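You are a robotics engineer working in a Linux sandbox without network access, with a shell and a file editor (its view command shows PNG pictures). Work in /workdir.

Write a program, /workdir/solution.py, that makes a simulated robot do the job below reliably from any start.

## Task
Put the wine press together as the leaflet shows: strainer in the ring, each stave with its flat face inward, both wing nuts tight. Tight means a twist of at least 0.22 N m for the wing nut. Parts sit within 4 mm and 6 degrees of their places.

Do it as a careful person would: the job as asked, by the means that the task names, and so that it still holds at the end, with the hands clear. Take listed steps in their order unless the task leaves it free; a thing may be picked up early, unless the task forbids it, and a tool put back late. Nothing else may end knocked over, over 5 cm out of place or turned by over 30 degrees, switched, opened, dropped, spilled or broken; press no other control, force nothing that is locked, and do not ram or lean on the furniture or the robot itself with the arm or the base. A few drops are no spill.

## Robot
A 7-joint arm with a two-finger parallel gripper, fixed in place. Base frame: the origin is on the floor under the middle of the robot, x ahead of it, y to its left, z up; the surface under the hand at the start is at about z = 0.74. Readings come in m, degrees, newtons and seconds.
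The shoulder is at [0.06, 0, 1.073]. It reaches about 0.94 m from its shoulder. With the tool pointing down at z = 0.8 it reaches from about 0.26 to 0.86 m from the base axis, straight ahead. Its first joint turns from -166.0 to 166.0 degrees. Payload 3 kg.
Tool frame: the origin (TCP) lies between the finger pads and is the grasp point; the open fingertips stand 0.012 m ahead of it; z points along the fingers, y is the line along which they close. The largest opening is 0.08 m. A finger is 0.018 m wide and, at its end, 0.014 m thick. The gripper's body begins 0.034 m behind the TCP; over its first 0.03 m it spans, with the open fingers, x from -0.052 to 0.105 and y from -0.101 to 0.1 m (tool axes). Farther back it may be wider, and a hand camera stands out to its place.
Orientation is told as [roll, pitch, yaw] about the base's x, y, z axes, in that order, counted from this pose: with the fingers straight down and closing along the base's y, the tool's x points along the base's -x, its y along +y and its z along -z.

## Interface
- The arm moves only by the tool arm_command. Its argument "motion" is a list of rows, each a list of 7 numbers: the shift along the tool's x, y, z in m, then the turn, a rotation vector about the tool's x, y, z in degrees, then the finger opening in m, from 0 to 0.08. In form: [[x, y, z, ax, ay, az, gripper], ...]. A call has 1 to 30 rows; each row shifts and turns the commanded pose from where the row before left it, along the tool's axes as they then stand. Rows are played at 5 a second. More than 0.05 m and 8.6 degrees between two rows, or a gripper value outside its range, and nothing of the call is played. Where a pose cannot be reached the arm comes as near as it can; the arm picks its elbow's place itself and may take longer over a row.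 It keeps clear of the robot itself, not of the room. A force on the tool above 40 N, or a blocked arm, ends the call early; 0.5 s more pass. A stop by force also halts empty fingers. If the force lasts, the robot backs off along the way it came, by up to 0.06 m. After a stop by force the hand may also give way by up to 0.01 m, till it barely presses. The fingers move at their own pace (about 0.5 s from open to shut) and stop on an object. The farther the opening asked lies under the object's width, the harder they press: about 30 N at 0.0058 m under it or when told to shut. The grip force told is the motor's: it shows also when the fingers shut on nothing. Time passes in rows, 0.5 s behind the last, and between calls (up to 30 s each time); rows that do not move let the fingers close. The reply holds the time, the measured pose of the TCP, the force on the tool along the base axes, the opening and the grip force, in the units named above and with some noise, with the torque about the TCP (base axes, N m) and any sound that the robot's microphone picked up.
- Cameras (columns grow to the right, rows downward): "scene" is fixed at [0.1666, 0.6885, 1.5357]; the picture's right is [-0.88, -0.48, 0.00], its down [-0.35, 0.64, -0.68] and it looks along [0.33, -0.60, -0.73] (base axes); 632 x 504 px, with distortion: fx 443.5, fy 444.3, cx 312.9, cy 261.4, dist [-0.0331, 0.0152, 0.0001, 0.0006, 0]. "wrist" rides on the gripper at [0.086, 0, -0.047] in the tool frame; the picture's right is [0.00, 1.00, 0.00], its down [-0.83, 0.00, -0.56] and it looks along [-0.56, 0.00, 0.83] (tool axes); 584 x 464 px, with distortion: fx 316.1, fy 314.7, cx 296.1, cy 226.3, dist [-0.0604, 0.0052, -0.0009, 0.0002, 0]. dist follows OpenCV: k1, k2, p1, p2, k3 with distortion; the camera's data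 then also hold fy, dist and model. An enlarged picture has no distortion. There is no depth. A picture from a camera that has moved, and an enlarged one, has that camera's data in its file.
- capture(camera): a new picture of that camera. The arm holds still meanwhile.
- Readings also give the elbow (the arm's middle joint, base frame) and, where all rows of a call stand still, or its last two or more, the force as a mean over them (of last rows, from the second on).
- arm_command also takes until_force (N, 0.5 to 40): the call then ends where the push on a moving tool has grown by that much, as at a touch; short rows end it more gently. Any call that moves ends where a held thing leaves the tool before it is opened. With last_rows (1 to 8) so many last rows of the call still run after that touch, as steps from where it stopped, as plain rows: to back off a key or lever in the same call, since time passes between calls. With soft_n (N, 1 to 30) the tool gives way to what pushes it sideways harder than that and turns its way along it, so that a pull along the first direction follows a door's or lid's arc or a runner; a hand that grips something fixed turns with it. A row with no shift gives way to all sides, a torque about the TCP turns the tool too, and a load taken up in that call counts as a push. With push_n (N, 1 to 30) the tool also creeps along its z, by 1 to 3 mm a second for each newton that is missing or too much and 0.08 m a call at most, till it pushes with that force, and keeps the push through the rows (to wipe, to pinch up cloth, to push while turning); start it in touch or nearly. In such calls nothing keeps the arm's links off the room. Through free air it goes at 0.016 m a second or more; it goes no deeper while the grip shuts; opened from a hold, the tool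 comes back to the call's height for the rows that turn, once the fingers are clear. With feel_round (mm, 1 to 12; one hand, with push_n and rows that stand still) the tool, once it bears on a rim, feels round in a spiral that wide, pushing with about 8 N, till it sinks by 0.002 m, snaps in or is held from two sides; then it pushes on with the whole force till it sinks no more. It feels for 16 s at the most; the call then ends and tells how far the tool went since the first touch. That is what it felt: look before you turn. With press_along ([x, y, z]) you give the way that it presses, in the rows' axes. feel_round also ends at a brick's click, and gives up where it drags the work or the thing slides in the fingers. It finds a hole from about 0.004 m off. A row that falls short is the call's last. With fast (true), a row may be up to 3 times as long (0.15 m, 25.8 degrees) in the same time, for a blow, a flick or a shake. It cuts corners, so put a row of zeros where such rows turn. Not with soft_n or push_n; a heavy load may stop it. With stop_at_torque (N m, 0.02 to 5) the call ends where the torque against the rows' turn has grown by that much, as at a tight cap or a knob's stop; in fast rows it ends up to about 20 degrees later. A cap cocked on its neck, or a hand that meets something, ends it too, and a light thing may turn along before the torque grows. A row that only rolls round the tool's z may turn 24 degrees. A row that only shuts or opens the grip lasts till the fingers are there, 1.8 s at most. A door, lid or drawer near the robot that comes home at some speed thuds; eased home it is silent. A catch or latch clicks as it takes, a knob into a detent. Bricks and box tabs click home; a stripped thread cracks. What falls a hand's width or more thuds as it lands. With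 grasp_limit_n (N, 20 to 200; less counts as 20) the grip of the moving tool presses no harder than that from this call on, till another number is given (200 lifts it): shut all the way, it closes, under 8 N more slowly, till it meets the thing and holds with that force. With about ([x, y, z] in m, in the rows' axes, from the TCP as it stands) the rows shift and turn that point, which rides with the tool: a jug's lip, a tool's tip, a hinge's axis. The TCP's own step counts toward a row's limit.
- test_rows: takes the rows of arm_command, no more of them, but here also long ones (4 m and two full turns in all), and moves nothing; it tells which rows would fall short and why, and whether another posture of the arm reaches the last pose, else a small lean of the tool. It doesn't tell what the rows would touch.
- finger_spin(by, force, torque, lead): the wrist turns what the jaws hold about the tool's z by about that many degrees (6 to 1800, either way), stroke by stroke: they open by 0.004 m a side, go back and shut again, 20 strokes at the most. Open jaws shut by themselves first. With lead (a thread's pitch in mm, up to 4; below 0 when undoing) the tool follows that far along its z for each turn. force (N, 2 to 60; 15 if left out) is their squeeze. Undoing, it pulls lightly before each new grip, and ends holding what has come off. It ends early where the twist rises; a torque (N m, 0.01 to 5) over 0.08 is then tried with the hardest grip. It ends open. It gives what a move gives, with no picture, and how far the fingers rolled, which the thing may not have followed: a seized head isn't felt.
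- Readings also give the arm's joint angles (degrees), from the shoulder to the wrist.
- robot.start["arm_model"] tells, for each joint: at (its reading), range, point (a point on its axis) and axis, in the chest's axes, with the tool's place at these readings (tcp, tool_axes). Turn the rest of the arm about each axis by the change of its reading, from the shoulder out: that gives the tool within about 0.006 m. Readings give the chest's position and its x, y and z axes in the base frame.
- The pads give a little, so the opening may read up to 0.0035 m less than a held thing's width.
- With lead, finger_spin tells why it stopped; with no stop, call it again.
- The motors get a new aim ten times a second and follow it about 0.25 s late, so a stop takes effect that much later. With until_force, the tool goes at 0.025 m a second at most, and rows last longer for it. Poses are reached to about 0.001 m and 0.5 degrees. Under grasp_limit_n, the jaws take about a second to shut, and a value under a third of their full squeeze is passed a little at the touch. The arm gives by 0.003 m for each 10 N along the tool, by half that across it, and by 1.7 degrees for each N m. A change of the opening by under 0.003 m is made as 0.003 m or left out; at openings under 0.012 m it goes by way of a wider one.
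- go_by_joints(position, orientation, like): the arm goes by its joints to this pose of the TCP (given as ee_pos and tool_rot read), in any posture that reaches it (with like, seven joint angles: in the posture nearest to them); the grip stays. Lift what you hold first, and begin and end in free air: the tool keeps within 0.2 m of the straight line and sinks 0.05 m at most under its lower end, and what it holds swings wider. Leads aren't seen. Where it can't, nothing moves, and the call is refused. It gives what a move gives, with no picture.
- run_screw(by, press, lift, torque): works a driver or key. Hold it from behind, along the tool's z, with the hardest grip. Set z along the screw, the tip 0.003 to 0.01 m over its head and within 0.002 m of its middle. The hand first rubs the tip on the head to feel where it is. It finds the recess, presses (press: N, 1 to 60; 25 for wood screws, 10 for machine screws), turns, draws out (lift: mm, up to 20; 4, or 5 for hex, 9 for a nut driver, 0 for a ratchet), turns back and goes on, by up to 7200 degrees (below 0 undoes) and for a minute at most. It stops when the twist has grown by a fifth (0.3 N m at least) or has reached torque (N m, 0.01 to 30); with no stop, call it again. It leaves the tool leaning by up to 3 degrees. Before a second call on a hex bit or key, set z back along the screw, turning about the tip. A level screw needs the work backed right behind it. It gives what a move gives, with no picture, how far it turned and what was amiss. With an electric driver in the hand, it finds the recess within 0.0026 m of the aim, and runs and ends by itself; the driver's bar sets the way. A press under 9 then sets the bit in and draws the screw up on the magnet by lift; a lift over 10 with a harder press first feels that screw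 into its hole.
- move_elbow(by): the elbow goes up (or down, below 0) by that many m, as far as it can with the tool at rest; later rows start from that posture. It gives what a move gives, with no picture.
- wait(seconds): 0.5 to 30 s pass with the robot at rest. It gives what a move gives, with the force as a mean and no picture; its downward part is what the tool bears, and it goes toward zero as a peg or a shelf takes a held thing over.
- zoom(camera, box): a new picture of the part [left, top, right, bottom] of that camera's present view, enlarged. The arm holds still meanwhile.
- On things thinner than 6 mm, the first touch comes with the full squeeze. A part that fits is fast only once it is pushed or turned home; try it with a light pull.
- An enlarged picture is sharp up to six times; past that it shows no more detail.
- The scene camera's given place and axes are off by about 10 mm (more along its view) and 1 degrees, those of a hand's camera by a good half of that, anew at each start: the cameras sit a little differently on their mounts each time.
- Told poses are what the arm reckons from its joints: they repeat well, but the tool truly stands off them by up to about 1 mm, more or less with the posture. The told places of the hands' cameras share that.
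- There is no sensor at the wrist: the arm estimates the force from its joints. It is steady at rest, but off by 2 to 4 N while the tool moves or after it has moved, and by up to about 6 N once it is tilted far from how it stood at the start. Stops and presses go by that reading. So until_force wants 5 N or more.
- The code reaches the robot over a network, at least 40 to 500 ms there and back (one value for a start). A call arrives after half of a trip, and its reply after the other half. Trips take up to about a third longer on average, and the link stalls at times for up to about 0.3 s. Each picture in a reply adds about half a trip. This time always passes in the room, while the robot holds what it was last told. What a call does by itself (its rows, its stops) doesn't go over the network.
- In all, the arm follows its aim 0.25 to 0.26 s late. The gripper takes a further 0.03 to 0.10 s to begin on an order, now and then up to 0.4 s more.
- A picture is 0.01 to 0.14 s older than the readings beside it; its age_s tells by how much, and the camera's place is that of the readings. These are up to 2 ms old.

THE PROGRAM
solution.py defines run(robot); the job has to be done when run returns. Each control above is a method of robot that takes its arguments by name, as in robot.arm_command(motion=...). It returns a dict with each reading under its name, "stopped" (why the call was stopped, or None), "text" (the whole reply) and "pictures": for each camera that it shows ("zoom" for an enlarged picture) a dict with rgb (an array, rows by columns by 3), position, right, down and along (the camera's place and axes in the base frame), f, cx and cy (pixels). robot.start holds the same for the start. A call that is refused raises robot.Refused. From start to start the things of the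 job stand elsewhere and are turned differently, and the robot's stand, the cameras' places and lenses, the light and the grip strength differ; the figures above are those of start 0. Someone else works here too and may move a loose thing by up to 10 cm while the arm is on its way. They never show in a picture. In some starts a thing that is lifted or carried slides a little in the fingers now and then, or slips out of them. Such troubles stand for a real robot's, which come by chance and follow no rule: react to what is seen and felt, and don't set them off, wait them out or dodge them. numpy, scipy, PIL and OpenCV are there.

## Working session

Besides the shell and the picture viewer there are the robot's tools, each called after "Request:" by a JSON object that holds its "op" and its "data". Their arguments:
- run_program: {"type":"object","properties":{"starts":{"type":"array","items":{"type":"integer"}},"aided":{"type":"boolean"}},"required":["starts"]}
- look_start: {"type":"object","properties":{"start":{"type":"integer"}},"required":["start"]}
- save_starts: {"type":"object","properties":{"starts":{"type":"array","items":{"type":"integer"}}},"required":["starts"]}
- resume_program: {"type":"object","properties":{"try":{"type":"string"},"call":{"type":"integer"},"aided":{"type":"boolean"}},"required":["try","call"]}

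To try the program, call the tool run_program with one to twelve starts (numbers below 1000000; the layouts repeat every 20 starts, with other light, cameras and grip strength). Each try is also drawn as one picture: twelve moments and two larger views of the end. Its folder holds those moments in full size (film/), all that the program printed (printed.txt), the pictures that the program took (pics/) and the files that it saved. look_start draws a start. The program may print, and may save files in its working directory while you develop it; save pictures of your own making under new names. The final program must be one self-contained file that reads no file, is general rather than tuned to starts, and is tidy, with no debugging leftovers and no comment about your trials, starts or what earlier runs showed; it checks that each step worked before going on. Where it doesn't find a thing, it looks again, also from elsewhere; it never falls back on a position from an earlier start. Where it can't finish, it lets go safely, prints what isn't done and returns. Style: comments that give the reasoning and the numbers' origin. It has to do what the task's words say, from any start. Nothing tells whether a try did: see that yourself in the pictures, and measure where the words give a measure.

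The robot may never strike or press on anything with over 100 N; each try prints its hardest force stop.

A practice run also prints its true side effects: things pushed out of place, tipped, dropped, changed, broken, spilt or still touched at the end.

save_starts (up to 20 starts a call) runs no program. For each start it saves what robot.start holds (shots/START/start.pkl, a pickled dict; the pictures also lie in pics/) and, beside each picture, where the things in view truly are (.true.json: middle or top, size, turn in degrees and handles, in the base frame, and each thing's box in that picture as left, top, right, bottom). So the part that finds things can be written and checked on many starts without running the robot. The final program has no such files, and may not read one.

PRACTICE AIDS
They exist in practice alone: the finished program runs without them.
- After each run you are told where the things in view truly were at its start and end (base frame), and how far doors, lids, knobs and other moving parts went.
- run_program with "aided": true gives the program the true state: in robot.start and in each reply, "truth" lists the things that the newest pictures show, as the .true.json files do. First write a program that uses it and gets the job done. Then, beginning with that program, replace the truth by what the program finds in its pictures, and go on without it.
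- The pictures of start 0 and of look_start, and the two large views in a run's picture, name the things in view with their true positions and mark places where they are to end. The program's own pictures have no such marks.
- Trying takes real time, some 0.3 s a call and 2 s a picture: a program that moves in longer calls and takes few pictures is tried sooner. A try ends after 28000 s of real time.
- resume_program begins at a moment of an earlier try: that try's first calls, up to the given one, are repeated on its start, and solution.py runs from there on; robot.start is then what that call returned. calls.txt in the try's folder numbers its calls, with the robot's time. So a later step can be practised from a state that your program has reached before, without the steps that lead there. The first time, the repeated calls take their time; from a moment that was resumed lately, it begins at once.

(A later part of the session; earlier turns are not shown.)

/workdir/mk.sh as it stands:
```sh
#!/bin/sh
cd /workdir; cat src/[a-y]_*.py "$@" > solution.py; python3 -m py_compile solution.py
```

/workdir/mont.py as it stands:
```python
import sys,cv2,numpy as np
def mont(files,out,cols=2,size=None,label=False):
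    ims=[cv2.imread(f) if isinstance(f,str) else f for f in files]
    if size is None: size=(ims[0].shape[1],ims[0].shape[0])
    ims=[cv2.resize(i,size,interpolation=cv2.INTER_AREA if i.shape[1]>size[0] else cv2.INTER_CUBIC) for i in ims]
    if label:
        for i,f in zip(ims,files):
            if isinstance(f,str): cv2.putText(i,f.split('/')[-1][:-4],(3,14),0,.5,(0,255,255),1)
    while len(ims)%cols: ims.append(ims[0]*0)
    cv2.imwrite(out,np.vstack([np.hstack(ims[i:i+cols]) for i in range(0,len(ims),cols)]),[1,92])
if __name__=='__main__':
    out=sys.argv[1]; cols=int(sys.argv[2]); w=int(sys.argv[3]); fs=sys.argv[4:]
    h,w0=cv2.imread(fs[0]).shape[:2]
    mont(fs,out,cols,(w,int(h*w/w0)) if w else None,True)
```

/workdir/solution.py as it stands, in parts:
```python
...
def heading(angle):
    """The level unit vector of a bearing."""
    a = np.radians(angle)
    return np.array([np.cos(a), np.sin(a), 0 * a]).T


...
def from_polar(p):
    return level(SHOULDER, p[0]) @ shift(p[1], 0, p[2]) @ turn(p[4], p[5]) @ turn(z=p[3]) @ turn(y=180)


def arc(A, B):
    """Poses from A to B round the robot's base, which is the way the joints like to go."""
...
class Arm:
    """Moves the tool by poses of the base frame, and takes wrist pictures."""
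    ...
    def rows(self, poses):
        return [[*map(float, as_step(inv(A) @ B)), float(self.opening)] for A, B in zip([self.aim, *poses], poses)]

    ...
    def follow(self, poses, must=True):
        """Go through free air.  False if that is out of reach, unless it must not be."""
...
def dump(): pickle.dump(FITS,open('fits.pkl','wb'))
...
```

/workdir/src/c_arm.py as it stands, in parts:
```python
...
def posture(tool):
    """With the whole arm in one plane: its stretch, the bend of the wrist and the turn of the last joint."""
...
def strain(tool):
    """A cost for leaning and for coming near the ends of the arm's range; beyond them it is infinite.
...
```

```bash
cd /workdir && for r in runs/02[0-5]_* runs/019*; do echo "$r grips $(grep -c 'grip 0.0 ' $r/log.txt) slips $(grep -c 'STOP.*left the tool' $r/log.txt) last $(tail -1 $r/log.txt | cut -c1-60)"; done; grep -v "  fit " runs/023_start6/log.txt | grep -E "=====|grip 0.0 |STOP|!!" | cut -c1-170 | head -60
```

```text
runs/020_start11 grips 3 slips 0 last  212.1 recover  2s 
runs/020_start16 grips 6 slips 14 last  919.8 recover  4s 
runs/021_start11 grips  slips  last 
runs/022_start12 grips 4 slips 0 last  256.6   choose 0.4s cost 0 open 0.030 [[0.58, -23.33, -0.0,
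runs/022_start4 grips 4 slips 0 last  302.2   choose 0.7s cost 0 open 0.030 [[0.5, -23.8, -0.0, -
runs/023_start11 grips 9 slips 1 last  696.0 !! take no pose of the hand is both in reach and clea
runs/023_start6 grips 16 slips 0 last 1004.9 recover  12s 
runs/024_start1 grips 0 slips 0 last   21.5 survey  107s 
runs/024_start13 grips 0 slips 0 last   20.2 survey  112s 
runs/024_start14 grips 0 slips 0 last   18.9 survey  111s 
runs/024_start15 grips 0 slips 0 last   17.0 survey  96s 
runs/024_start17 grips 0 slips 0 last   17.4 survey  99s 
runs/024_start18 grips 0 slips 0 last   21.2 survey  111s 
runs/024_start3 grips 0 slips 0 last   20.2 survey  93s 
runs/024_start5 grips 0 slips 0 last   20.1 survey  94s 
runs/024_start8 grips 0 slips 0 last   17.9 survey  98s 
runs/024_start9 grips 0 slips 0 last   18.1 survey  91s 
runs/025_start15 grips 24 slips 1 last 1380.9 recover  7s 
runs/025_start6 grips 24 slips 7 last 1793.2 set_down stave 98s 
runs/019_start11 grips 2 slips 0 last  295.7 recover  3s 
runs/019_start2 grips 16 slips 1 last  856.0   fit 264_wingnut pic 107  0.36 [ 0.5 -0.1 -1.6][ 0. 
   0.0 ===== finding the parts
  82.3 ===== ring
 101.3   grip 0.0 31.1 | p [0.2582 0.5584 0.7623] pol [87. -0.  0.] F [0.3, 0.0, 0.0] T [0.03, -0.02, -0.05] w 0.0211 
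 126.2 ===== strainer
 145.3   grip 0.0 31.4 | p [0.8474 0.1129 0.7668] pol [ 22.   4. -11.] F [1.3, 0.9, -0.1] T [-0.19, 0.11, 0.04] w 0.0175 
 171.2 ===== stave 1
 189.2   grip 0.0 30.9 | p [0.8114 0.2258 0.849 ] pol [99. -0.  0.] F [1.4, 0.1, 1.1] T [0.0, 0.27, 0.06] w 0.0094 
 215.0 ===== stave 2
 231.9   grip 0.0 31.1 | p [0.7877 0.2758 0.8504] pol [94.  1. -0.] F [-0.3, 1.0, -0.4] T [-0.1, -0.1, -0.02] w 0.0094 
 260.1 ===== stave 3
 282.9   grip 0.0 30.5 | p [0.7377 0.3766 0.8495] pol [-93.  -1.  -0.] F [0.4, 0.7, -0.1] T [-0.17, 0.05, -0.03] w 0.0094 
 332.1 ===== stave 4
 350.4   grip 0.0 31.2 | p [0.7624 0.3263 0.8494] pol [-89.  -0.  -0.] F [-0.9, 1.5, 1.0] T [-0.18, -0.11, 0.1] w 0.0094 
 380.3 ===== stave 5
 396.9   grip 0.0 31.3 | p [0.7652 0.203  0.8509] pol [99.  0.  0.] F [1.6, 0.8, 1.6] T [-0.18, -0.1, 0.16] w 0.0094 
 425.8 ===== stave 6
 441.6   grip 0.0 30.6 | p [0.7399 0.2537 0.849 ] pol [-84.  -1.   0.] F [0.9, 1.1, -1.3] T [-0.39, 0.13, -0.04] w 0.0094 
 474.1 ===== stave 7
 490.1   grip 0.0 31.2 | p [0.6914 0.354  0.8499] pol [87.  0.  0.] F [0.5, 0.4, -0.7] T [-0.11, 0.13, 0.03] w 0.0094 
 518.3 ===== stave 8
 535.1   grip 0.0 31.0 | p [0.7153 0.3036 0.8496] pol [-89.   0.  -0.] F [0.8, 0.8, 1.4] T [-0.08, -0.03, 0.04] w 0.0094 
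 579.5 ===== stave 9
 596.7   grip 0.0 31.0 | p [0.7167 0.1827 0.851 ] pol [100. -10.  -2.] F [1.3, 0.8, 1.0] T [-0.3, -0.01, 0.08] w 0.0094 
 623.8 ===== stave 10
 639.9   grip 0.0 31.0 | p [0.6942 0.2307 0.8506] pol [96. -0. -0.] F [0.7, 0.0, 0.2] T [-0.17, 0.06, 0.05] w 0.0094 
 668.3 ===== stave 11
 683.9   grip 0.0 30.9 | p [0.6445 0.3328 0.8497] pol [86.  0. -0.] F [0.8, 0.1, -0.6] T [0.02, -0.1, -0.01] w 0.0094 
 709.5 ===== stave 12
 725.4   grip 0.0 31.4 | p [0.6693 0.282  0.8501] pol [91.  0. -0.] F [1.3, 0.7, 0.0] T [-0.16, 0.24, -0.07] w 0.0094 
 752.4 ===== hoop
 769.9   grip 0.0 30.9 | p [0.1069 0.5678 0.7605] pol [139.   0.  -0.] F [0.6, -0.4, 2.7] T [-0.03, -0.12, 0.07] w 0.0043 
 794.0 ===== crossbar
 809.2   grip 0.0 31.2 | p [0.3348 0.6697 0.8577] pol [81. -0.  0.] F [0.3, 0.1, -0.1] T [-0.03, -0.02, 0.1] w 0.0201 
 835.9 ===== wing nut 1
 840.9 !! choose no pose of the hand is both in reach and clear
 840.9 !! take no pose of the hand is both in reach and clear
 840.9 !! stand_up no pose of the hand is both in reach and clear
 860.8 !! choose no pose of the hand is both in reach and clear
 860.8 !! take no pose of the hand is both in reach and clear
 860.8 !! stand_up no pose of the hand is both in reach and clear
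 881.1 !! choose no pose of the hand is both in reach and clear
 881.1 !! take no pose of the hand is both in reach and clear
 881.1 !! stand_up no pose of the hand is both in reach and clear
 900.9 !! choose no pose of the hand is both in reach and clear
 900.9 !! take no pose of the hand is both in reach and clear
 900.9 !! stand_up no pose of the hand is both in reach and clear
 919.4 ===== wing nut 2
 921.8 !! choose no pose of the hand is both in reach and clear
 921.8 !! take no pose of the hand is both in reach and clear
 921.8 !! stand_up no pose of the hand is both in reach and clear
 942.7 !! choose no pose of the hand is both in reach and clear
 942.7 !! take no pose of the hand is both in reach and clear
 942.7 !! stand_up no pose of the hand is both in reach and clear
 964.3 !! choose no pose of the hand is both in reach and clear
 964.3 !! take no pose of the hand is both in reach and clear
 964.3 !! stand_up no pose of the hand is both in reach and clear
 985.5 !! choose no pose of the hand is both in reach and clear
 985.5 !! take no pose of the hand is both in reach and clear
 985.5 !! stand_up no pose of the hand is both in reach and cleargrep: runs/021_start11/log.txt: No such file or directory
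grep: runs/021_start11/log.txt: No such file or directory
tail: cannot open 'runs/021_start11/log.txt' for reading: No such file or directory
```

```bash
cd /workdir && grep "HELD" runs/025_start6/log.txt | cut -c1-150 | head -70; ls runs/025_start6 | grep -v jpg; cat runs/025_start6/printed.txt | head -40
```

```text
 122.4   fit 044_ring pic 18 HELD 1.0 [ 0.7 -0.1  0.4][ 0.1  0.1 -0.1] [[0.4609 0.3466 0.9507] yaw -46.2 lean 0.1]
 129.7   fit 046_ring pic 21 HELD 1.0 [-0.   0.1 -0.4][-0.  -0.1  0. ] [[0.4609 0.3462 0.804 ] yaw -46.2 lean 0.1]
 133.9   fit 048_ring pic 23 HELD 1.0 [ 0.  -0.4  0.1][ 0.  0. -0.] [[0.4605 0.3457 0.7902] yaw -46.2 lean 0.1]
 164.3   fit 054_strainer pic 28 HELD 0.86 [ 0.2 -0.6 -0.2][ 0.4 -0.3 -0. ] [[0.4623 0.3467 0.952 ] yaw 13.3 lean 0.9]
 171.2   fit 056_strainer pic 31 HELD 0.77 [-0.1 -0.1  0.2][0.1 0.  0. ] [[0.4611 0.3467 0.8121] yaw 13.3 lean 0.5]
 177.8   fit 058_strainer pic 33 HELD 0.83 [0.1 0.  0.1][0.1 0.  0. ] [[0.4608 0.3465 0.7848] yaw 13.4 lean 0.3]
 228.1   fit 068_stave pic 41 HELD 0.87 [ 0.3  0.9 -0.5][ 0.4 -0.2 -0.1] [[0.5006 0.3063 0.95  ] yaw -46.5 lean 0.8]
 235.1   fit 071_stave pic 44 HELD 0.87 [ 0.1 -0.2  0.7][-0.3 -0.  -0.2] [[0.4986 0.305  0.8129] yaw -46.3 lean 0.2]
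 240.2   fit 073_stave pic 46 HELD 0.82 [-0.4 -0.5 -0.3][-0.3 -0.  -0.1] [[0.4992 0.3054 0.789 ] yaw -46.4 lean 0.0]
 315.3   fit 084_stave pic 57 HELD 0.71 [-0.3 -0.1 -0.3][-1.   0.3 -0. ] [[0.5149 0.3306 0.9504] yaw -16.5 lean 0.8]
 324.7   fit 089_stave pic 60 HELD 0.86 [-0.1  0.4 -1. ][ 0.   0.2 -0. ] [[0.516  0.3314 0.8123] yaw -16.0 lean 0.4]
 330.3   fit 091_stave pic 62 HELD 0.86 [-0.5  0.2 -0.1][ 0.2  0.2 -0. ] [[0.516  0.3303 0.8032] yaw -16.0 lean 0.3]
 334.6   fit 092_stave pic 63 HELD 0.85 [1.  2.5 0.4][ 1.5  0.  -0. ] [[0.5161 0.3332 0.8133] yaw -16.0 lean 1.8]
 340.5   fit 094_stave pic 65 HELD 0.86 [-1.3 -3.2  0.5][-1.7  0.1 -0.1] [[0.514  0.3278 0.8041] yaw -16.1 lean 1.4]
 345.1   fit 095_stave pic 66 HELD 0.84 [ 0.3  0.2 -0.1][ 0.2 -0.1 -0. ] [[0.5163 0.3318 0.8116] yaw -16.0 lean 0.6]
 350.5   fit 097_stave pic 68 HELD 0.8 [-0.2 -0.8  0.1][-0.7 -0.  -0. ] [[0.5169 0.33   0.804 ] yaw -16.1 lean 0.5]
 354.8   fit 098_stave pic 69 HELD 0.8 [ 0.4  1.1 -0.2][ 0.8 -0.   0. ] [[0.5161 0.3312 0.8124] yaw -16.1 lean 1.0]
 360.4   fit 100_stave pic 71 HELD 0.9 [0.3 1.8 0.2][ 0.9  0.1 -0. ] [[0.5152 0.3323 0.8039] yaw -16.1 lean 1.1]
 364.8   fit 101_stave pic 72 HELD 0.85 [-0.9 -2.7  0.3][-1.4  0.  -0.1] [[0.5152 0.3277 0.8122] yaw -16.1 lean 1.4]
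 369.9   fit 103_stave pic 74 HELD 0.79 [ 0.8  2.6 -0.3][1.6 0.  0. ] [[0.5168 0.3339 0.7886] yaw -16.1 lean 1.8]
 466.8   fit 116_stave pic 88 HELD 0.82 [ 0.   0.2 -0.5][-0.6  0.2 -0. ] [[0.5166 0.3604 0.9507] yaw 13.6 lean 0.4]
 476.1   fit 119_stave pic 91 HELD 0.82 [-0.4  0.1 -0. ][ 0.1  0.1 -0. ] [[0.515  0.36   0.8139] yaw 14.1 lean 0.5]
 481.1   fit 121_stave pic 93 HELD 0.9 [-0.9  5.3 -0.1][ 3.2 -0.1  0. ] [[0.5145 0.3651 0.7886] yaw 14.2 lean 3.3]
 513.0   fit 128_stave pic 98 HELD 0.76 [ 0.4 -0.3 -0.6][-0.  -0.3  0. ] [[0.503  0.3864 0.9497] yaw 44.0 lean 0.6]
 522.2   fit 131_stave pic 101 HELD 0.67 [-0.3  0.2  0.3][-0.1  0.  -0. ] [[0.5002 0.384  0.8126] yaw 44.0 lean 0.2]
 522.2   fit 132_stave pic 101 HELD 0.74 [-0.1  0.1  0.1][-0.3 -0.   0. ] [[0.5004 0.3839 0.8124] yaw 44.0 lean 0.4]
 526.4   fit 134_stave pic 103 HELD 0.84 [ 0.3  0.  -0.3][ 0.2 -0.1 -0. ] [[0.5011 0.3845 0.8004] yaw 44.1 lean 0.2]
 725.0   fit 174_stave pic 126 HELD 0.88 [-0.2  0.1 -0.1][-0.5  0.2  0. ] [[0.4751 0.4008 0.9509] yaw 73.7 lean 0.5]
 734.1   fit 178_stave pic 129 HELD 0.82 [-0.2 -0.   0. ][ 0.2  0.  -0. ] [[0.4757 0.4014 0.8139] yaw 74.2 lean 0.3]
 739.2   fit 180_stave pic 131 HELD 0.76 [-3.2  1.  -0.6][ 1.2  0.1 -0. ] [[0.4729 0.402  0.7883] yaw 74.2 lean 1.0]
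 830.7   fit 203_stave pic 144 HELD 0.67 [ 2.5  0.5 -1.2][ 0.3 -0.2 -0. ] [[0.4487 0.4018 0.949 ] yaw 104.2 lean 0.4]
 830.7   fit 204_stave pic 144 HELD 0.77 [ 2.8  0.7 -2.1][ 1.6 -0.3 -0. ] [[0.4489 0.4019 0.9481] yaw 104.2 lean 1.6]
 840.1   fit 207_stave pic 147 HELD 0.89 [ 0.1 -0.1 -0.3][-0.2  0.1 -0. ] [[0.4465 0.4015 0.8117] yaw 103.7 lean 0.7]
 845.6   fit 209_stave pic 149 HELD 0.81 [-0.3 -0.1 -0.1][ 0.2 -0.1 -0. ] [[0.4455 0.4011 0.8041] yaw 103.7 lean 0.4]
 849.7   fit 210_stave pic 150 HELD 0.87 [-0.9 -0.2  0.2][ 0.2  0.2 -0.2] [[0.4468 0.401  0.812 ] yaw 103.5 lean 0.2]
 854.7   fit 212_stave pic 152 HELD 0.8 [ 0.2 -0.3  0.6][-0.3  0.1 -0. ] [[0.4477 0.4009 0.7893] yaw 103.5 lean 0.6]
1128.7   fit 281_stave pic 190 HELD 0.85 [-1.2 -0.7  0.8][1.1 0.1 0. ] [[0.4189 0.3857 0.9522] yaw 133.6 lean 0.8]
1137.8   fit 284_stave pic 193 HELD 0.82 [ 0.   0.  -0.1][-0.  0. -0.] [[0.4214 0.3875 0.8121] yaw 133.6 lean 0.3]
1143.2   fit 286_stave pic 195 HELD 0.82 [-0.  -0.1  0.3][ 0.   0.1 -0. ] [[0.4218 0.3878 0.8047] yaw 133.7 lean 0.3]
1147.4   fit 287_stave pic 196 HELD 0.8 [-0.2  0.1 -0.2][-0.  -0.1 -0. ] [[0.4198 0.3878 0.8122] yaw 134.1 lean 0.4]
1152.4   fit 289_stave pic 198 HELD 0.84 [ 0.1 -0.5 -0.8][-0.4  0.1 -0.1] [[0.42   0.3868 0.7886] yaw 133.6 lean 0.4]
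1243.8   fit 311_stave pic 211 HELD 0.85 [ 0.2 -0.6  0.3][ 0.8 -0.2  0. ] [[0.4059 0.3617 0.9524] yaw 163.7 lean 0.6]
1253.2   fit 315_stave pic 214 HELD 0.68 [-0.3  0.5 -0.1][-0.6 -0.1 -0. ] [[0.4057 0.3628 0.8118] yaw 163.8 lean 0.7]
1253.2   fit 316_stave pic 214 HELD 0.64 [-0.2  1.  -1.5][-0.3 -0.1 -0. ] [[0.4059 0.3633 0.8104] yaw 163.8 lean 0.4]
1253.2   fit 317_stave pic 214 HELD 0.73 [ 3.9 14.7 -2.7][-7.1 -0.1 -0. ] [[0.4047 0.3596 0.8108] yaw 163.7 lean 2.8]
1258.8   fit 319_stave pic 216 HELD 0.63 [ 1.4  3.4 -0.4][-2.7  0.1  0. ] [[0.4068 0.3654 0.8019] yaw 163.7 lean 2.7]
1258.8   fit 320_stave pic 216 HELD 0.7 [1.3 2.9 1.4][-3.5  0.   0. ] [[0.4066 0.3649 0.8038] yaw 163.7 lean 3.5]
1258.8   fit 321_stave pic 216 HELD 0.57 [ 3.2  9.5 -1.3][-3.1  0.   0. ] [[0.4033 0.3538 0.8023] yaw 163.6 lean 6.9]
1258.8   fit 322_stave pic 216 HELD 0.67 [ -4.  -14.7  -1.4][ 7.4  0.  -0.1] [[0.4066 0.3649 0.8029] yaw 163.7 lean 2.6]
1258.8   fit 323_stave pic 216 HELD 0.56 [ 7.1 22.9 -5. ][-10.2   0.    0.1] [[0.402  0.3501 0.803 ] yaw 163.6 lean 9.8]
1258.8   fit 324_stave pic 216 HELD 0.69 [ -7.7 -26.9  -4.2][12.3 -0.3 -0.2] [[0.408  0.3697 0.8052] yaw 163.7 lean 7.7]
1263.5   fit 325_stave pic 217 HELD 0.75 [ 0.1 -0.  -0.6][ 0.2  0.1 -0. ] [[0.4061 0.362  0.811 ] yaw 163.7 lean 0.4]
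1268.2   fit 327_stave pic 219 HELD 0.83 [-0.3  1.8  0.8][-1.1 -0.  -0. ] [[0.4063 0.3645 0.789 ] yaw 164.2 lean 1.4]
1379.0   fit 357_stave pic 237 HELD 0.84 [ 1.6  1.6 -0.4][-0.4  0.   0. ] [[0.5729 0.0118 0.9591] yaw 149.0 lean 90.0]
1386.2   fit 358_stave pic 239 HELD 0.87 [0.2 0.3 0.2][-0.  0.  0.] [[0.571  0.0111 0.7556] yaw -36.0 lean 90.0]
1460.2   fit 371_stave pic 247 HELD 0.99 [-0.9 -0.4 -0.2][0.4 0.7 0. ] [[0.5961 0.0557 0.9503] yaw 30.0 lean 1.2]
1478.5   fit 372_stave pic 249 HELD 0.96 [0.1 1.1 0.1][ 0.1 -0.7  0. ] [[0.5971 0.057  0.9521] yaw 90.4 lean 0.5]
1485.7   fit 373_stave pic 251 HELD 0.97 [-0.1 -0.2  0.1][-0.   0.2  0. ] [[0.5974 0.056  0.7469] yaw 90.1 lean 0.4]
1631.5   fit 398_stave pic 267 HELD 0.57 [-0.1  0.9  0.7][-3.9 -0.4  0.1] [[ 0.6634 -0.0662  0.9633] yaw -89.5 lean 93.9]
1631.5   fit 399_stave pic 267 HELD 0.85 [-0.2  0.3  0.7][-3.9 -1.1  0.6] [[ 0.6634 -0.0667  0.9632] yaw -88.9 lean 93.8]
1685.6   fit 400_stave pic 269 HELD 0.06 [ 0.7 -0.8  0.4][ 0.4 -0.  -0. ] [[0.1738 0.4995 0.9633] yaw 120.1 lean 89.7]
1685.6   fit 401_stave pic 269 HELD 0.03 [1.9 0.  0.8][ 0.2 -0.1  0. ] [[0.1749 0.5004 0.9637] yaw 120.2 lean 89.8]
1685.6   fit 402_stave pic 269 HELD 0.06 [2.3 0.4 2.5][ 1.5 -0.1 -0. ] [[0.1734 0.4997 0.9637] yaw 120.3 lean 78.5]
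1685.6   fit 403_stave pic 269 HELD 0.06 [ 0.5  0.  -0.5][-0.6 -0.   0. ] [[0.1752 0.5012 0.9645] yaw 119.9 lean 100.6]
1685.6   fit 404_stave pic 269 HELD 0.06 [2.7 0.5 2.3][ 1.5 -0.1  0. ] [[0.1716 0.4987 0.9621] yaw 120.3 lean 68.6]
1685.6   fit 405_stave pic 269 HELD 0.09 [4.7 2.2 1. ][-4.2 -0.   0.1] [[0.1806 0.5042 0.9683] yaw 119.7 lean 114.2]
1693.0   fit 406_stave pic 271 HELD 0.01 [ 0.3 -0.3 -0. ][-0.2 -0.   0. ] [[0.1732 0.4998 0.7591] yaw 120.1 lean 90.3]
1693.0   fit 407_stave pic 271 HELD 0.01 [0.7 0.  0.6][ 0.5 -0.1  0. ] [[0.1736 0.5002 0.7597] yaw 120.2 lean 89.5]
1693.0   fit 408_stave pic 271 HELD 0.01 [1.  0.1 0.9][ 0.9 -0.1  0. ] [[0.172  0.4992 0.7583] yaw 120.3 lean 79.2]
1693.0   fit 409_stave pic 271 HELD 0.03 [5.  2.5 0.8][-3.1 -0.   0.1] [[0.1796 0.5036 0.7621] yaw 119.9 lean 103.1]
calls.txt
film
film.png
fits.pkl
log.txt
pics
printed.txt
solution.py
stave 1: the arm did not get to its aim (stopped in row 4: the held thing left the tool; the commanded pose is now the measured one)
stave 2: the arm did not get to its aim (stopped in row 4: the held thing left the tool; the commanded pose is now the measured one)
stave 2: the arm did not get to its aim (stopped in row 3: the held thing left the tool; the commanded pose is now the measured one)
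stave 3: injected drop
stave 3: the arm did not get to its aim (stopped in row 3: the held thing left the tool; the commanded pose is now the measured one)
stave 3: the arm did not get to its aim (stopped in row 11: the held thing left the tool; the commanded pose is now the measured one)
stave 5: injected drop
stave 5: no pose of the hand is both in reach and clear
stave 7: the hand met something on its way to the stave
stave 7: the arm did not get to its aim (stopped in row 24: the held thing left the tool; the commanded pose is now the measured one)
stave 9: the arm did not get to its aim (stopped in row 4: the held thing left the tool; the commanded pose is now the measured one)
stave 9: the arm did not get to its aim (out of reach)
stave 9: the arm did not get to its aim (out of reach)
stave 9: it found no way there; nothing moved
stave 9: it found no way there; nothing moved
stave 9: the arm did not get to its aim (out of reach)
Not done: stave 9, stave 10, stave 11, stave 12, hoop, crossbar, wing nut 1, wing nut 2
real 1663
```

```bash
cd /workdir && for r in 023_start6 025_start6; do echo "== $r"; awk '/def take\(/,/def check_hold/' runs/$r/solution.py | tail -22; awk '/def grip\(/,/def rest/' runs/$r/solution.py; done; grep -n -B3 -A3 "left the tool" runs/025_start6/calls.txt | cut -c1-260 | head -50
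```

```text
== 023_start6
            raise Trouble(f"the hand met something on its way to the {part.name}")
        self.arm.rest()
        if not self.sight(part):
            raise Trouble(f"the {part.name} is no longer where it was")
        tool = part.pose @ hold
        self.arm.go(tool @ shift(z=-0.028))
        if self.descend(tool) and norm(at(self.arm.pose) - at(tool)) > 0.002:
            raise Trouble(f"the hand met something on its way to the {part.name}")
        self.arm.grip(0.0)
        # The pads give, so that the opening may read up to 3.5 mm under the width.
        if not width - 0.0035 < self.arm.width < width + 0.0035:
            self.arm.grip(width + 0.008)
            raise Trouble(f"the fingers did not close on the {part.name}")
        self.held, self.grasp, self.hold_width = part, inv(self.arm.pose) @ part.pose, self.arm.width
        # The fingers centre the part between them.
        self.grasp = shift(y=-apply(self.grasp, at(hold))[1]) @ self.grasp
        part.carrier = None
        if part.size > 0.04 and part.shapes is not STAVE:
            self.vacated.append(np.r_[part.centre()[:2], self.table])
        self.arm.go(raised(self.arm.aim, self.arm.aim[2, 3] + 0.024), pace=0.012)

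    def check_hold(self):
    def grip(self, opening, limit=200):
        self.opening = opening
        self.play([self.aim], grasp_limit_n=limit)
        # A thing that shifts between the closing fingers ends the call early.
        any(self.play([self.aim, self.aim]) for _ in range(3))

    def rest(self):
== 025_start6
            raise Trouble(f"the {part.name} is not where it seems to be")
        if any(self.descend(part.pose @ hold @ shift(z=-back)) for back in (0.08, 0.035)):
            raise Trouble(f"the hand met something on its way to the {part.name}")
        self.arm.rest()
        if not self.sight(part):
            raise Trouble(f"the {part.name} is no longer where it was")
        tool = part.pose @ hold
        self.arm.go(tool @ shift(z=-0.028))
        if self.descend(tool) and norm(at(self.arm.pose) - at(tool)) > 0.002:
            raise Trouble(f"the hand met something on its way to the {part.name}")
        self.arm.grip(0.0)
        # The pads give, so that the opening may read up to 3.5 mm under the width.
        if not width - 0.0035 < self.arm.width < width + 0.2 * opening:
            self.arm.grip(opening)
            raise Trouble(f"the fingers did not close on the {part.name}")
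        self.held, self.grasp, self.hold_width = part, inv(self.arm.pose) @ part.pose, self.arm.width
        # The fingers centre the part between them.
        self.grasp = shift(y=-apply(self.grasp, at(hold))[1]) @ self.grasp
        part.carrier = None
        self.arm.go(raised(self.arm.aim, self.arm.aim[2, 3] + 0.024), pace=0.012)

    def check_hold(self):
    def grip(self, opening, limit=200):
        self.opening = opening
        self.play([self.aim], grasp_limit_n=limit)
        # A thing that shifts between the closing fingers ends the call early.
        any(self.play([self.aim, self.aim]) for _ in range(3))

    def rest(self):
```

```bash
cd /workdir && for r in 020_start16 023_start11 019_start2 025_start15; do echo == $r; grep -v "  fit " runs/$r/log.txt | grep -B4 "STOP.*left the tool" | cut -c1-190 | head -24; done
```

```text
== 020_start16
 400.4   grip 0.035 | p [0.3384 0.3604 0.9456] pol [191. -13. -10.] F [1.0, 0.2, 1.0] T [0.17, -0.16, 0.09] w 0.0351 
 400.4 squeeze 35 0.02 0.8 [-0.1 -0.1 -0.1] | p [0.3384 0.3604 0.9456] pol [191. -13. -10.] F [1.0, 0.2, 1.0] T [0.17, -0.16, 0.09] w 0.0351 
 403.1   grip 0.032 | p [0.3381 0.3607 0.9458] pol [191. -13. -10.] F [-1.1, 1.5, 0.3] T [0.21, -0.09, 0.06] w 0.0329 
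 403.1 squeeze 32 -0.01 3.1 [-0.1 -0.  -0.3] | p [0.3381 0.3607 0.9458] pol [191. -13. -10.] F [-1.1, 1.5, 0.3] T [0.21, -0.09, 0.06] w 0.0329 
 404.7   STOP 1 {} | p [0.3376 0.3612 0.9456] pol [192. -12.  -9.] F [-0.7, 1.0, 1.2] T [0.13, -0.02, 0.27] w 0.0279 stopped in row 1: the held thing left the tool; th
 405.9   grip 0.029 | p [0.3376 0.3612 0.9456] pol [192. -12. -10.] F [-0.5, 1.0, 0.5] T [0.12, -0.04, 0.26] w 0.0277 
 405.9 squeeze 29 0.19 6.3 [ 0.3 -0.2 -1. ] | p [0.3376 0.3612 0.9456] pol [192. -12. -10.] F [-0.5, 1.0, 0.5] T [0.12, -0.04, 0.26] w 0.0277 
 407.1   STOP 1 {} | p [0.3372 0.3626 0.945 ] pol [192. -12.  -9.] F [-0.4, -0.4, 0.3] T [0.21, 0.07, -0.03] w 0.0259 stopped in row 1: the held thing left the tool; th
 408.3   grip 0.026 | p [0.3371 0.3628 0.9451] pol [192. -12. -10.] F [-0.4, -0.4, 0.3] T [0.21, 0.07, -0.02] w 0.0259 
 408.3 squeeze 26 -0.09 0.0 [ 0.5 -0.1 -1.3] | p [0.3371 0.3628 0.9451] pol [192. -12. -10.] F [-0.4, -0.4, 0.3] T [0.21, 0.07, -0.02] w 0.0259 
 410.4   grip 0.023 | p [0.3371 0.3628 0.9451] pol [192. -12. -10.] F [-0.4, -0.4, 0.2] T [0.2, 0.06, -0.03] w 0.023 
 410.4 squeeze 23 -0.1 0.1 [ 0.5 -0.1 -1.3] | p [0.3371 0.3628 0.9451] pol [192. -12. -10.] F [-0.4, -0.4, 0.2] T [0.2, 0.06, -0.03] w 0.023 
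 411.6   STOP 1 {} | p [0.337  0.3629 0.9451] pol [192. -12.  -9.] F [-0.3, -0.4, 0.2] T [0.15, 0.05, 0.1] w 0.0197 stopped in row 1: the held thing left the tool; th
--
 443.4   grip 0.035 | p [0.3381 0.3591 0.9464] pol [ -3.   3. -24.] F [-0.7, 0.7, 0.4] T [0.05, -0.17, -0.02] w 0.0347 
 443.4 squeeze 35 -0.01 0.1 [-0.   0.   0.2] | p [0.3381 0.3591 0.9464] pol [ -3.   3. -24.] F [-0.7, 0.7, 0.4] T [0.05, -0.17, -0.02] w 0.0347 
 446.0   grip 0.032 | p [0.3383 0.359  0.9464] pol [ -3.   3. -24.] F [0.6, 0.2, 0.4] T [0.08, -0.15, 0.01] w 0.0319 
 446.0 squeeze 32 0.02 1.1 [-0.1  0.1  0.1] | p [0.3383 0.359  0.9464] pol [ -3.   3. -24.] F [0.6, 0.2, 0.4] T [0.08, -0.15, 0.01] w 0.0319 
 447.4   STOP 1 {} | p [0.3378 0.3598 0.9464] pol [ -2.   4. -23.] F [-0.5, 0.4, 0.5] T [0.23, -0.02, -0.04] w 0.0288 stopped in row 1: the held thing left the tool; th
 448.5   grip 0.029 | p [0.3377 0.3598 0.9463] pol [ -2.   4. -23.] F [-0.8, 0.3, 0.4] T [0.18, -0.14, -0.02] w 0.0288 
 448.5 squeeze 29 -0.01 0.0 [-0.5  0.4 -0.5] | p [0.3377 0.3598 0.9463] pol [ -2.   4. -23.] F [-0.8, 0.3, 0.4] T [0.18, -0.14, -0.02] w 0.0288 
 450.7   grip 0.026 | p [0.3378 0.3598 0.9463] pol [ -2.   4. -23.] F [-0.1, 0.1, 0.4] T [0.16, -0.14, 0.04] w 0.0259 
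 450.7 squeeze 26 0.05 0.2 [-0.5  0.4 -0.5] | p [0.3378 0.3598 0.9463] pol [ -2.   4. -23.] F [-0.1, 0.1, 0.4] T [0.16, -0.14, 0.04] w 0.0259 
 451.9   STOP 1 {} | p [0.3381 0.3598 0.9465] pol [ -2.   4. -23.] F [1.0, -1.3, -1.0] T [0.21, -0.05, 0.29] w 0.0224 stopped in row 1: the held thing left the tool; th
== 023_start11
 607.8   choose 0.4s cost 0 open 0.018 [[0.62, 116.83, 0.0, 0.0], [0.45, 9.42, -0.1, 0.04]]
 612.3 review  1s True
 620.2   feel False left [ 0.1 -0.8  0.4] | p [0.5725 0.3498 0.8491] pol [116.   0.   0.] F [-0.8, -1.3, 2.2] T [0.06, -0.13, -0.17] w 0.0162 
 622.2   grip 0.0 27.7 | p [0.5728 0.3493 0.8492] pol [117.   1.   0.] F [-0.9, -0.9, 2.0] T [-0.03, -0.12, -0.16] w 0.0094 
 623.4   STOP 3 {} | p [0.5728 0.3487 0.8732] pol [117.   1.   0.] F [0.2, -0.8, -2.5] T [0.01, -0.16, -0.23] w 0.0 stopped in row 3: the held thing left the tool; th
== 019_start2
 202.7   feel False left [-0.6 -0.1  0.3] | p [0.2719 0.6138 0.7639] pol [138. -13. -15.] F [-1.4, 1.2, 0.9] T [-0.09, -0.27, -0.14] w 0.0574 
 205.5   grip 0.0 | p [0.2716 0.6137 0.7638] pol [138. -14. -15.] F [-1.7, 1.6, 0.8] T [-0.16, -0.32, -0.18] w 0.0452 
 206.9 take wing nut 15s 
 206.9   choose 0.8s cost 0 open 0.051 [[0.5, -8.75, 3.18, 20.05], [0.5, -58.59, 17.38, 10.5]]
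 209.4   STOP 33 {} | p [0.2737 0.6115 1.0483] pol [137. -13. -15.] F [-2.1, 0.2, 1.0] T [0.06, -0.2, 0.02] w 0.0 stopped in row 8: the held thing left the tool; th
== 025_start15
 610.5   feel False left [ 0.2  0.1 -0.2] | p [0.6526 0.217  0.8504] pol [114.   0.   0.] F [1.9, 0.1, 2.3] T [-0.04, 0.09, -0.04] w 0.0164 
 612.5   grip 0.0 25.6 | p [0.6525 0.2169 0.8503] pol [114.   0.   0.] F [2.0, 0.2, 2.3] T [-0.04, 0.13, -0.05] w 0.0095 
 613.9 take stave 11s 
 613.9   choose 0.3s cost 0 open 0.015 [[0.69, 186.87, -0.16, -0.12]]
 615.4   STOP 19 {} | p [0.6523 0.2171 1.007 ] pol [114.   0.   0.] F [-0.3, -0.2, 2.0] T [-0.02, 0.03, -0.05] w 0.0 stopped in row 4: the held thing left the tool; th
```

```bash
cd /workdir && head -c 1200 runs/025_start15/calls.txt; echo; grep -c test_rows runs/025_start15/calls.txt; grep -v "  fit " runs/025_start15/log.txt | awk '$1>640' | grep -E "=====|choose|set_down|!!|TRUTH|UNTW|STOP" | cut -c1-210 | head -70
```

```text
1 1.1 s test_rows
2 4.7 s arm_command
3 5.7 s arm_command
4 5.8 s capture
5 6.0 s test_rows
6 8.6 s arm_command
7 9.6 s arm_command
8 9.7 s capture
9 9.9 s test_rows
10 12.5 s arm_command
11 13.5 s arm_command
12 13.6 s capture
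13 13.9 s test_rows
14 16.4 s arm_command
15 17.4 s arm_command
16 17.6 s capture
17 39.3 s test_rows
18 41.4 s arm_command
19 42.4 s arm_command
20 42.5 s zoom
21 43.5 s test_rows
22 47.1 s arm_command
23 48.1 s arm_command
24 49.1 s arm_command
25 49.2 s zoom
26 49.5 s test_rows
27 53.4 s arm_command
28 54.4 s arm_command
29 55.4 s arm_command
30 55.5 s zoom
31 55.8 s test_rows
32 58.6 s arm_command
33 59.6 s arm_command
34 60.6 s arm_command
35 60.7 s zoom
36 61.1 s test_rows
37 63.9 s arm_command
38 64.8 s arm_command
39 65.8 s arm_command
40 65.8 s zoom
41 66.2 s test_rows
42 69.2 s arm_command
43 70.2 s arm_command
44 70.3 s zoom
45 70.8 s test_rows
46 73.0 s arm_command
47 74.0 s arm_command
48 74.1 s zoom
49 74.5 s test_rows
50 76.7 s arm_command
51 77.7 s arm_command
52 77.8 s zoom
53 78.3 s test_rows
54 81.7 s arm_command
55 82.7 s arm_command
56 82.8 s zoom
57 83.2 s test_rows
58 90.0 s arm_command
59 91.3 s arm_command
60 92.5 s arm_command
61 94
104
 673.7 ===== stave 10 0
 673.7   choose 0.3s cost 15 open 0.016 [[0.65, -0.03, 0.0, 4.0]]
 681.8   choose 0.2s cost 0 open 0.016 [[0.72, -80.74, 4.93, 0.8]]
 685.9   choose 0.2s cost 0 open 0.016 [[0.66, 50.94, 0.0, -0.0]]
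 691.4   choose 0.2s cost 0 open 0.016 [[0.8, 166.39, -1.18, -4.86]]
 696.7   choose 7.8s cost 0 open 0.016 [[0.66, 33.84, 2.78, -4.15]]
 720.4   choose 0.2s cost 0 open 0.016 [[0.72, 120.18, -17.29, -10.06]]
 725.3   choose 0.2s cost 8 open 0.016 [[0.75, 209.41, 4.91, -8.71]]
 729.8   TRUTH (np.float64(1.3), 5, -135.0) believed [[0.7687 0.1753 0.7463] yaw -134.8 lean 5.4]
 729.8   choose 0.5s cost 0 open 0.018 [[0.72, -58.33, 2.72, -4.64], [0.72, 36.51, -0.02, -0.03]]
 757.2 !! set_in injected drop
 759.0 ===== stave 10 1
 759.0   choose 0.1s cost 8 open 0.000 [[0.67, -0.03, 0.01, 19.0]]
 762.8   choose 0.2s cost 0 open 0.000 [[0.67, -81.11, 4.94, 0.77]]
 766.9   choose 0.2s cost 0 open 0.000 [[0.62, 51.36, 0.0, -0.0]]
 772.2   choose 0.2s cost 0 open 0.000 [[0.76, 166.47, -1.17, -4.86]]
 777.4   choose 9.8s cost 0 open 0.000 [[0.7, 139.99, 3.21, 3.83]]
 799.0   choose 0.2s cost 15 open 0.000 [[0.63, 193.77, 4.76, -19.43]]
 803.4   choose 0.3s cost 0 open 0.000 [[0.56, -53.89, -4.04, -2.95]]
 813.1   TRUTH (np.float64(1.7), 92, -135.0) believed [[0.6847 0.2264 0.7672] yaw -128.8 lean 91.7]
 813.1   choose 0.9s cost 0 open 0.034 [[0.61, 45.18, 22.26, -22.52], [0.46, 5.83, -6.1, 59.69]]
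 830.3 !! take the hand met something on its way to the stave
 830.3 !! set_down the hand met something on its way to the stave
 832.5 ===== stave 10 2
 832.5   choose 0.1s cost 8 open 0.034 [[0.62, -0.03, 0.01, 19.0]]
 838.5   choose 0.2s cost 0 open 0.034 [[0.62, -81.67, 4.95, 0.72]]
 843.4   choose 0.2s cost 0 open 0.034 [[0.57, 51.99, 0.0, -0.0]]
 848.7   choose 0.2s cost 0 open 0.034 [[0.7, 166.59, -1.16, -4.86]]
 854.0   choose 9.3s cost 0 open 0.034 [[0.66, 120.15, 4.32, 2.51]]
 875.4   choose 0.2s cost 0 open 0.034 [[0.61, 200.66, 7.06, -18.71]]
 881.1   choose 0.2s cost 0 open 0.034 [[0.58, -79.67, -4.92, -0.9]]
 891.9   TRUTH (np.float64(2.3), 102, 45.0) believed [[0.6985 0.1515 0.7676] yaw 50.2 lean 101.9]
 891.9   choose 3.7s cost 0 open 0.034 [[0.58, 200.91, 22.51, -46.95], [0.44, -55.09, -41.0, -28.62]]
 914.2   UNTWIST [ 0.2 -0.1  0.5][ 0.1  0.1 -0.1] [80.7, -33.9, -87.1, 151.5, -44.6, -7.9, -182.6] | p [0.5761 0.0678 1.0406] pol [204.  25. -46.] F [0.7, 1.1, 0.8] T [-0.22, 0.11, -0.36] w 0.034 
 920.0   STOP 9 {} | p [0.5764 0.0668 0.8505] pol [204.  25. -44.] F [1.1, 1.1, 1.3] T [-0.3, 0.17, -0.29] w 0.034 
 920.0 !! take the arm did not get to its aim (out of reach)
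 920.0 !! set_down the arm did not get to its aim (out of reach)
 922.4 ===== stave 10 3
 922.4   choose 0.2s cost 15 open 0.034 [[0.65, -0.03, 0.0, 4.0]]
 935.7   UNTWIST [-0.1 -0.1  0.5][ 0.  -0.2 -0.1] [18.2, 4.7, -3.6, 117.8, 0.3, 61.3, -0.2] | p [0.5924 0.1378 1.033 ] pol [ 0. -0.  4.] F [1.4, -0.1, 2.0] T [-0.06, 0.25, -0.02] w 0.034 
 940.6   choose 0.1s cost 0 open 0.034 [[0.72, -80.74, 4.93, 0.8]]
 944.7   choose 0.2s cost 0 open 0.034 [[0.66, 50.94, 0.0, -0.0]]
 950.0   choose 0.2s cost 0 open 0.034 [[0.8, 166.39, -1.18, -4.86]]
 955.4   choose 8.6s cost 0 open 0.034 [[0.68, 98.53, 4.94, 0.74]]
 977.8   choose 0.2s cost 0 open 0.034 [[0.68, 178.35, -0.58, -19.99]]
 983.5   choose 0.3s cost 0 open 0.034 [[0.68, -101.81, -4.89, 1.02]]
 994.3   TRUTH (np.float64(2.0), 90, -175.0) believed [[0.6722 0.072  0.7457] yaw -81.7 lean 90.0]
 994.3   choose 2.4s cost 104 open 0.034 [[0.65, -1.81, -0.28, -9.99], [0.44, -56.41, -8.33, -5.53]]
1014.0   choose 0.3s cost 100 open 0.029 [[0.44, -56.48, -8.34, -5.45]]
1033.0   choose 0.1s cost 0 open 0.036 [[0.36, 47.53, 3.69, -3.38]]
1038.6   choose 0.2s cost 0 open 0.036 [[0.46, 127.16, -15.94, -12.08]]
1044.3   choose 0.2s cost 0 open 0.036 [[0.55, 208.78, -2.41, 4.38]]
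1050.1   TRUTH (np.float64(2.0), 90, 102.0) believed [[0.2706 0.3635 0.7458] yaw -78.0 lean 90.0]
1050.1 set_down stave 52s 
1050.1   choose 6.1s cost 100 open 0.034 [[0.45, 125.89, 0.06, -0.05], [0.45, 126.0, 0.0, 0.0]]
1072.1   choose 0.3s cost 100 open 0.030 [[0.45, 125.91, -0.09, -0.03]]
1089.9   choose 0.2s cost 0 open 0.036 [[0.36, 47.22, 3.67, -3.4]]
1095.2   choose 0.2s cost 0 open 0.036 [[0.45, 126.95, -15.98, -12.02]]
1101.0   choose 0.2s cost 0 open 0.036 [[0.55, 208.65, -2.4, 4.39]]
1106.7   TRUTH (np.float64(2.0), 90, -117.0) believed [[0.2717 0.3636 0.7459] yaw -74.9 lean 90.0]
1106.7 set_down stave 54s 
1106.7   choose 5.9s cost 100 open 0.034 [[0.45, 125.85, 0.07, -0.05], [0.45, 126.0, 0.0, 0.0]]
1128.7   choose 0.3s cost 100 open 0.030 [[0.45, 125.97, -0.14, 0.01]]
1145.0   choose 0.2s cost 0 open 0.036 [[0.36, 47.26, 3.67, -3.39]]
1150.5   choose 0.2s cost 0 open 0.036 [[0.46, 126.98, -15.98, -12.03]]
1156.2   choose 0.2s cost 0 open 0.036 [[0.55, 208.66, -2.4, 4.39]]
1162.0   TRUTH (np.float64(2.4), 90, 175.0) believed [[0.2733 0.364  0.7456] yaw -47.4 lean 90.1]
1162.0 set_down stave 52s 
1162.0   choose 6.3s cost 100 open 0.034 [[0.45, 126.01, 0.09, -0.02], [0.45, 126.0, 0.0, 0.0]]
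1184.2   choose 0.3s cost 100 open 0.030 [[0.45, 125.93, -0.09, -0.09]]
```

```bash
cd /workdir && cat > dev/x1.py <<'EOF'

def run(robot):
    a=Arm(robot); import pickle
    pickle.dump(robot.start['arm_model'],open('model.pkl','wb')); print(robot.start['arm_model'])
    home=from_polar([0,.5,0.0,45,0,0]); a.follow(arc(a.aim,home)); print(a.reply['joint angles'])
    rng=np.random.default_rng(0); out=[]
    for i in range(700):
        lean=rng.uniform(20,65)*heading(rng.uniform(0,360))
        p=[0,rng.uniform(.3,.72),rng.uniform(-.32,-.2),rng.uniform(-119,209),lean[0],lean[1]]
        T=from_polar(p); poses=arc(a.aim,T); few=poses[::-1][::1+len(poses)//30][::-1]
        try: t=robot.test_rows(motion=a.rows(few))
        except robot.Refused as e: t='refused '+str(e)
        out.append((p,t))
    pickle.dump(out,open('reach.pkl','wb'))
    for p,t in out[:8]: print(np.round(p,2),t)
EOF
cp solution.py bak/sol_025.py; ./mk.sh dev/x1.py
```

```text
(no output)
```

Request:
{"op": "run_program", "data": {"starts": [11]}}

```text
start 11: the program ran to its end; ended at 79 s after 701 calls; force stops 0; side effects: none; picture: runs/026_start11/film.png
truly, at the start (base frame, m): press pan middle [0.335, 0.39, 0.838], turned 132.0 degrees; stave ring middle [0.084, 0.487, 0.75], turned -53.0 degrees; round strainer middle [0.472, 0.5, 0.756], turned -40.0 degrees; oak stave middle [0.523, 0.258, 0.798], turned -119.0 degrees; oak stave middle [0.572, 0.231, 0.798], turned -119.0 degrees; oak stave middle [0.621, 0.204, 0.798], turned -119.0 degrees; oak stave middle [0.67, 0.177, 0.798], turned -119.0 degrees; oak stave middle [0.548, 0.303, 0.798], turned -119.0 degrees; oak stave middle [0.597, 0.276, 0.798], turned -119.0 degrees; oak stave middle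 [0.646, 0.249, 0.798], turned -119.0 degrees; oak stave middle [0.695, 0.223, 0.798], turned -119.0 degrees; oak stave middle [0.573, 0.349, 0.798], turned -119.0 degrees; oak stave middle [0.622, 0.322, 0.798], turned -119.0 degrees; oak stave middle [0.671, 0.295, 0.798], turned -119.0 degrees; oak stave middle [0.72, 0.268, 0.798], turned -119.0 degrees; basket hoop middle [-0.059, 0.661, 0.749], turned -144.0 degrees
truly, at the end (base frame, m): press pan middle [0.335, 0.39, 0.838], turned 132.0 degrees; stave ring middle [0.084, 0.487, 0.75], turned -53.0 degrees; round strainer middle [0.472, 0.5, 0.756], turned -40.0 degrees; oak stave middle [0.523, 0.258, 0.798], turned -119.0 degrees; oak stave middle [0.572, 0.231, 0.798], turned -119.0 degrees; oak stave middle [0.621, 0.204, 0.798], turned -119.0 degrees; oak stave middle [0.67, 0.177, 0.798], turned -119.0 degrees; oak stave middle [0.548, 0.303, 0.798], turned -119.0 degrees; oak stave middle [0.597, 0.276, 0.798], turned -119.0 degrees; oak stave middle [0.646, 0.249, 0.798], turned -119.0 degrees; oak stave middle [0.695, 0.223, 0.798], turned -119.0 degrees; oak stave middle [0.573, 0.349, 0.798], turned -119.0 degrees; oak stave middle [0.622, 0.322, 0.798], turned -119.0 degrees; oak stave middle [0.671, 0.295, 0.798], turned -119.0 degrees; oak stave middle [0.72, 0.268, 0.798], turned -119.0 degrees; basket hoop middle [-0.059, 0.661, 0.749], turned -144.0 degrees
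{'at': [4.42, -45.7, -7.1, 150.63, -5.25, 74.93, 0.86], 'range': [[-164.0, 164.0], [-99.0, 99.0], [-164.0, 164.0], [6.0, 174.0], [-164.0, 164.0], [-33.0, 179.0], [-209.0, 119.0]], 'point': [[0.06, 0.0, 0.0], [0.06, 0.0, 0.0], [-0.1655, -0.0174, 0.2207], [-0.1077, -0.0232, 0.2793], [0.2845, -0.0251, 0.2586], [0.2845, -0.0251, 0.2586], [0.3725, -0.0239, 0.1516]], 'axis': [[0.0, 0.0, 1.0], [-0.077, 0.997, 0.0], [-0.7135, -0.0551, 0.6984], [0.0096, 0.996, 0.0884], [0.9654, 0.0138, -0.2604], [-0.0143, 0.9999, 0.0], [-0.0004, 0.0, -1.0]], 'slides': [False, False, False, False, False, False, False], 'tcp': [0.3724, -0.0239, 0.0516], 'tool_axes': [[-1.0, 0.0007, 0.0004], [0.0007, 1.0, 0.0], [-0.0004, 0.0, -1.0]]}
[16.5, -8.3, -16.0, 127.6, -2.8, 60.4, -43.0]
[  0.     0.32  -0.32 147.75  -6.03  48.29] {'stopped': None, 'text': 'every row is in reach', 'every row is in reach': '', 'pictures': {}}
[  0.     0.61  -0.25 187.7  -47.87 -37.93] {'stopped': None, 'text': 'every row is in reach', 'every row is in reach': '', 'pictures': {}}
[  0.     0.66  -0.32 120.33  56.71   0.98] {'stopped': None, 'text': 'every row is in reach', 'every row is in reach': '', 'pictures': {}}
[  0.     0.53  -0.28  19.64  18.21 -21.14] {'stopped': None, 'text': 'every row is in reach', 'every row is in reach': '', 'pictures': {}}
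[ 0.    0.58 -0.24 82.85 15.11 14.98] {'stopped': None, 'text': 'every row is in reach', 'every row is in reach': '', 'pictures': {}}
[ 0.    0.71 -0.24 94.35 37.26 -0.65] {'stopped': None, 'text': 'every row is in reach', 'every row is in reach': '', 'pictures': {}}
[  0.     0.36  -0.23  53.32 -39.06  32.76] {'stopped': None, 'text': 'every row is in reach', 'every row is in reach': '', 'pictures': {}}
[  0.     0.67  -0.21  -1.64 -33.83   3.02] {'stopped': None, 'text': 'every row is in reach', 'every row is in reach': '', 'pictures': {}}
```

```bash
cd /workdir && cat > dev/t13.py <<'EOF'
from lib import *
import collections,re
out=pickle.load(open('/workdir/runs/026_start11/reach.pkl','rb'))
bad=[(p,t) for p,t in out if 'every row' not in str(t)]
print(len(bad))
for p,t in bad[:4]: print(np.round(p,2),t)
c=collections.Counter()
for p,t in out:
    T=from_polar(p); ok='every row' in str(t); c[ok,strain(T)<np.inf,'another' in str(t) and 'no other' not in str(t)]+=1
print(c)
for p,t in bad:
    T=from_polar(p)
    if strain(T)<np.inf: print(np.round(p,2)[1:],np.round(posture(T),2),round(strain(T),1),re.sub(r'\s+',' ',t['text'] if isinstance(t,dict) else t)[:150])
EOF
cd dev && python3 t13.py | cut -c1-700
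```

```text
45
[ 0.    0.67 -0.31 -8.75  3.7  55.3 ] {'stopped': None, 'text': 'would fall short: row 9, 10 (row 9: the arm is stretched; short by 0.033 m and 7.0 degrees; no clear posture reaches the last pose from here)', 'would fall short': 'row 9, 10 (row 9: the arm is stretched; short by 0.033 m and 7.0 degrees; no clear posture reaches the last pose from here)', 'pictures': {}}
[  0.     0.7   -0.28 -84.4   15.67  47.73] {'stopped': None, 'text': 'would fall short: row 15, 16, 17, 18 (row 15: the arm is stretched; short by 0.008 m and 3.0 degrees; no clear posture reaches the last pose from here)', 'would fall short': 'row 15, 16, 17, 18 (row 15: the arm is stretched; short by 0.008 m and 3.0 degrees; no clear posture reaches the last pose from here)', 'pictures': {}}
[  0.     0.71  -0.21 150.74  37.47  50.74] {'stopped': None, 'text': 'would fall short: row 13, 14, 15, 16 (row 13: the arm is stretched; short by 0.017 m and 7.0 degrees; no clear posture reaches the last pose from here)', 'would fall short': 'row 13, 14, 15, 16 (row 13: the arm is stretched; short by 0.017 m and 7.0 degrees; no clear posture reaches the last pose from here)', 'pictures': {}}
[  0.     0.72  -0.23  40.26 -16.99  33.07] {'stopped': None, 'text': 'would fall short: row 7 (row 7: the arm is stretched; short by 0.034 m and 4.0 degrees; no clear posture reaches the last pose from here; it does with the tool turned by [18.0, -24.0, -4.0] degrees about the base axes)', 'would fall short': 'row 7 (row 7: the arm is stretched; short by 0.034 m and 4.0 degrees; no clear posture reaches the last pose from here; it does with the tool turned by [18.0, -24.0, -4.0] degrees about the base axes)', 'pictures': {}}
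Counter({(True, np.True_, False): 517, (True, False, False): 138, (False, False, False): 39, (False, False, True): 6})
```

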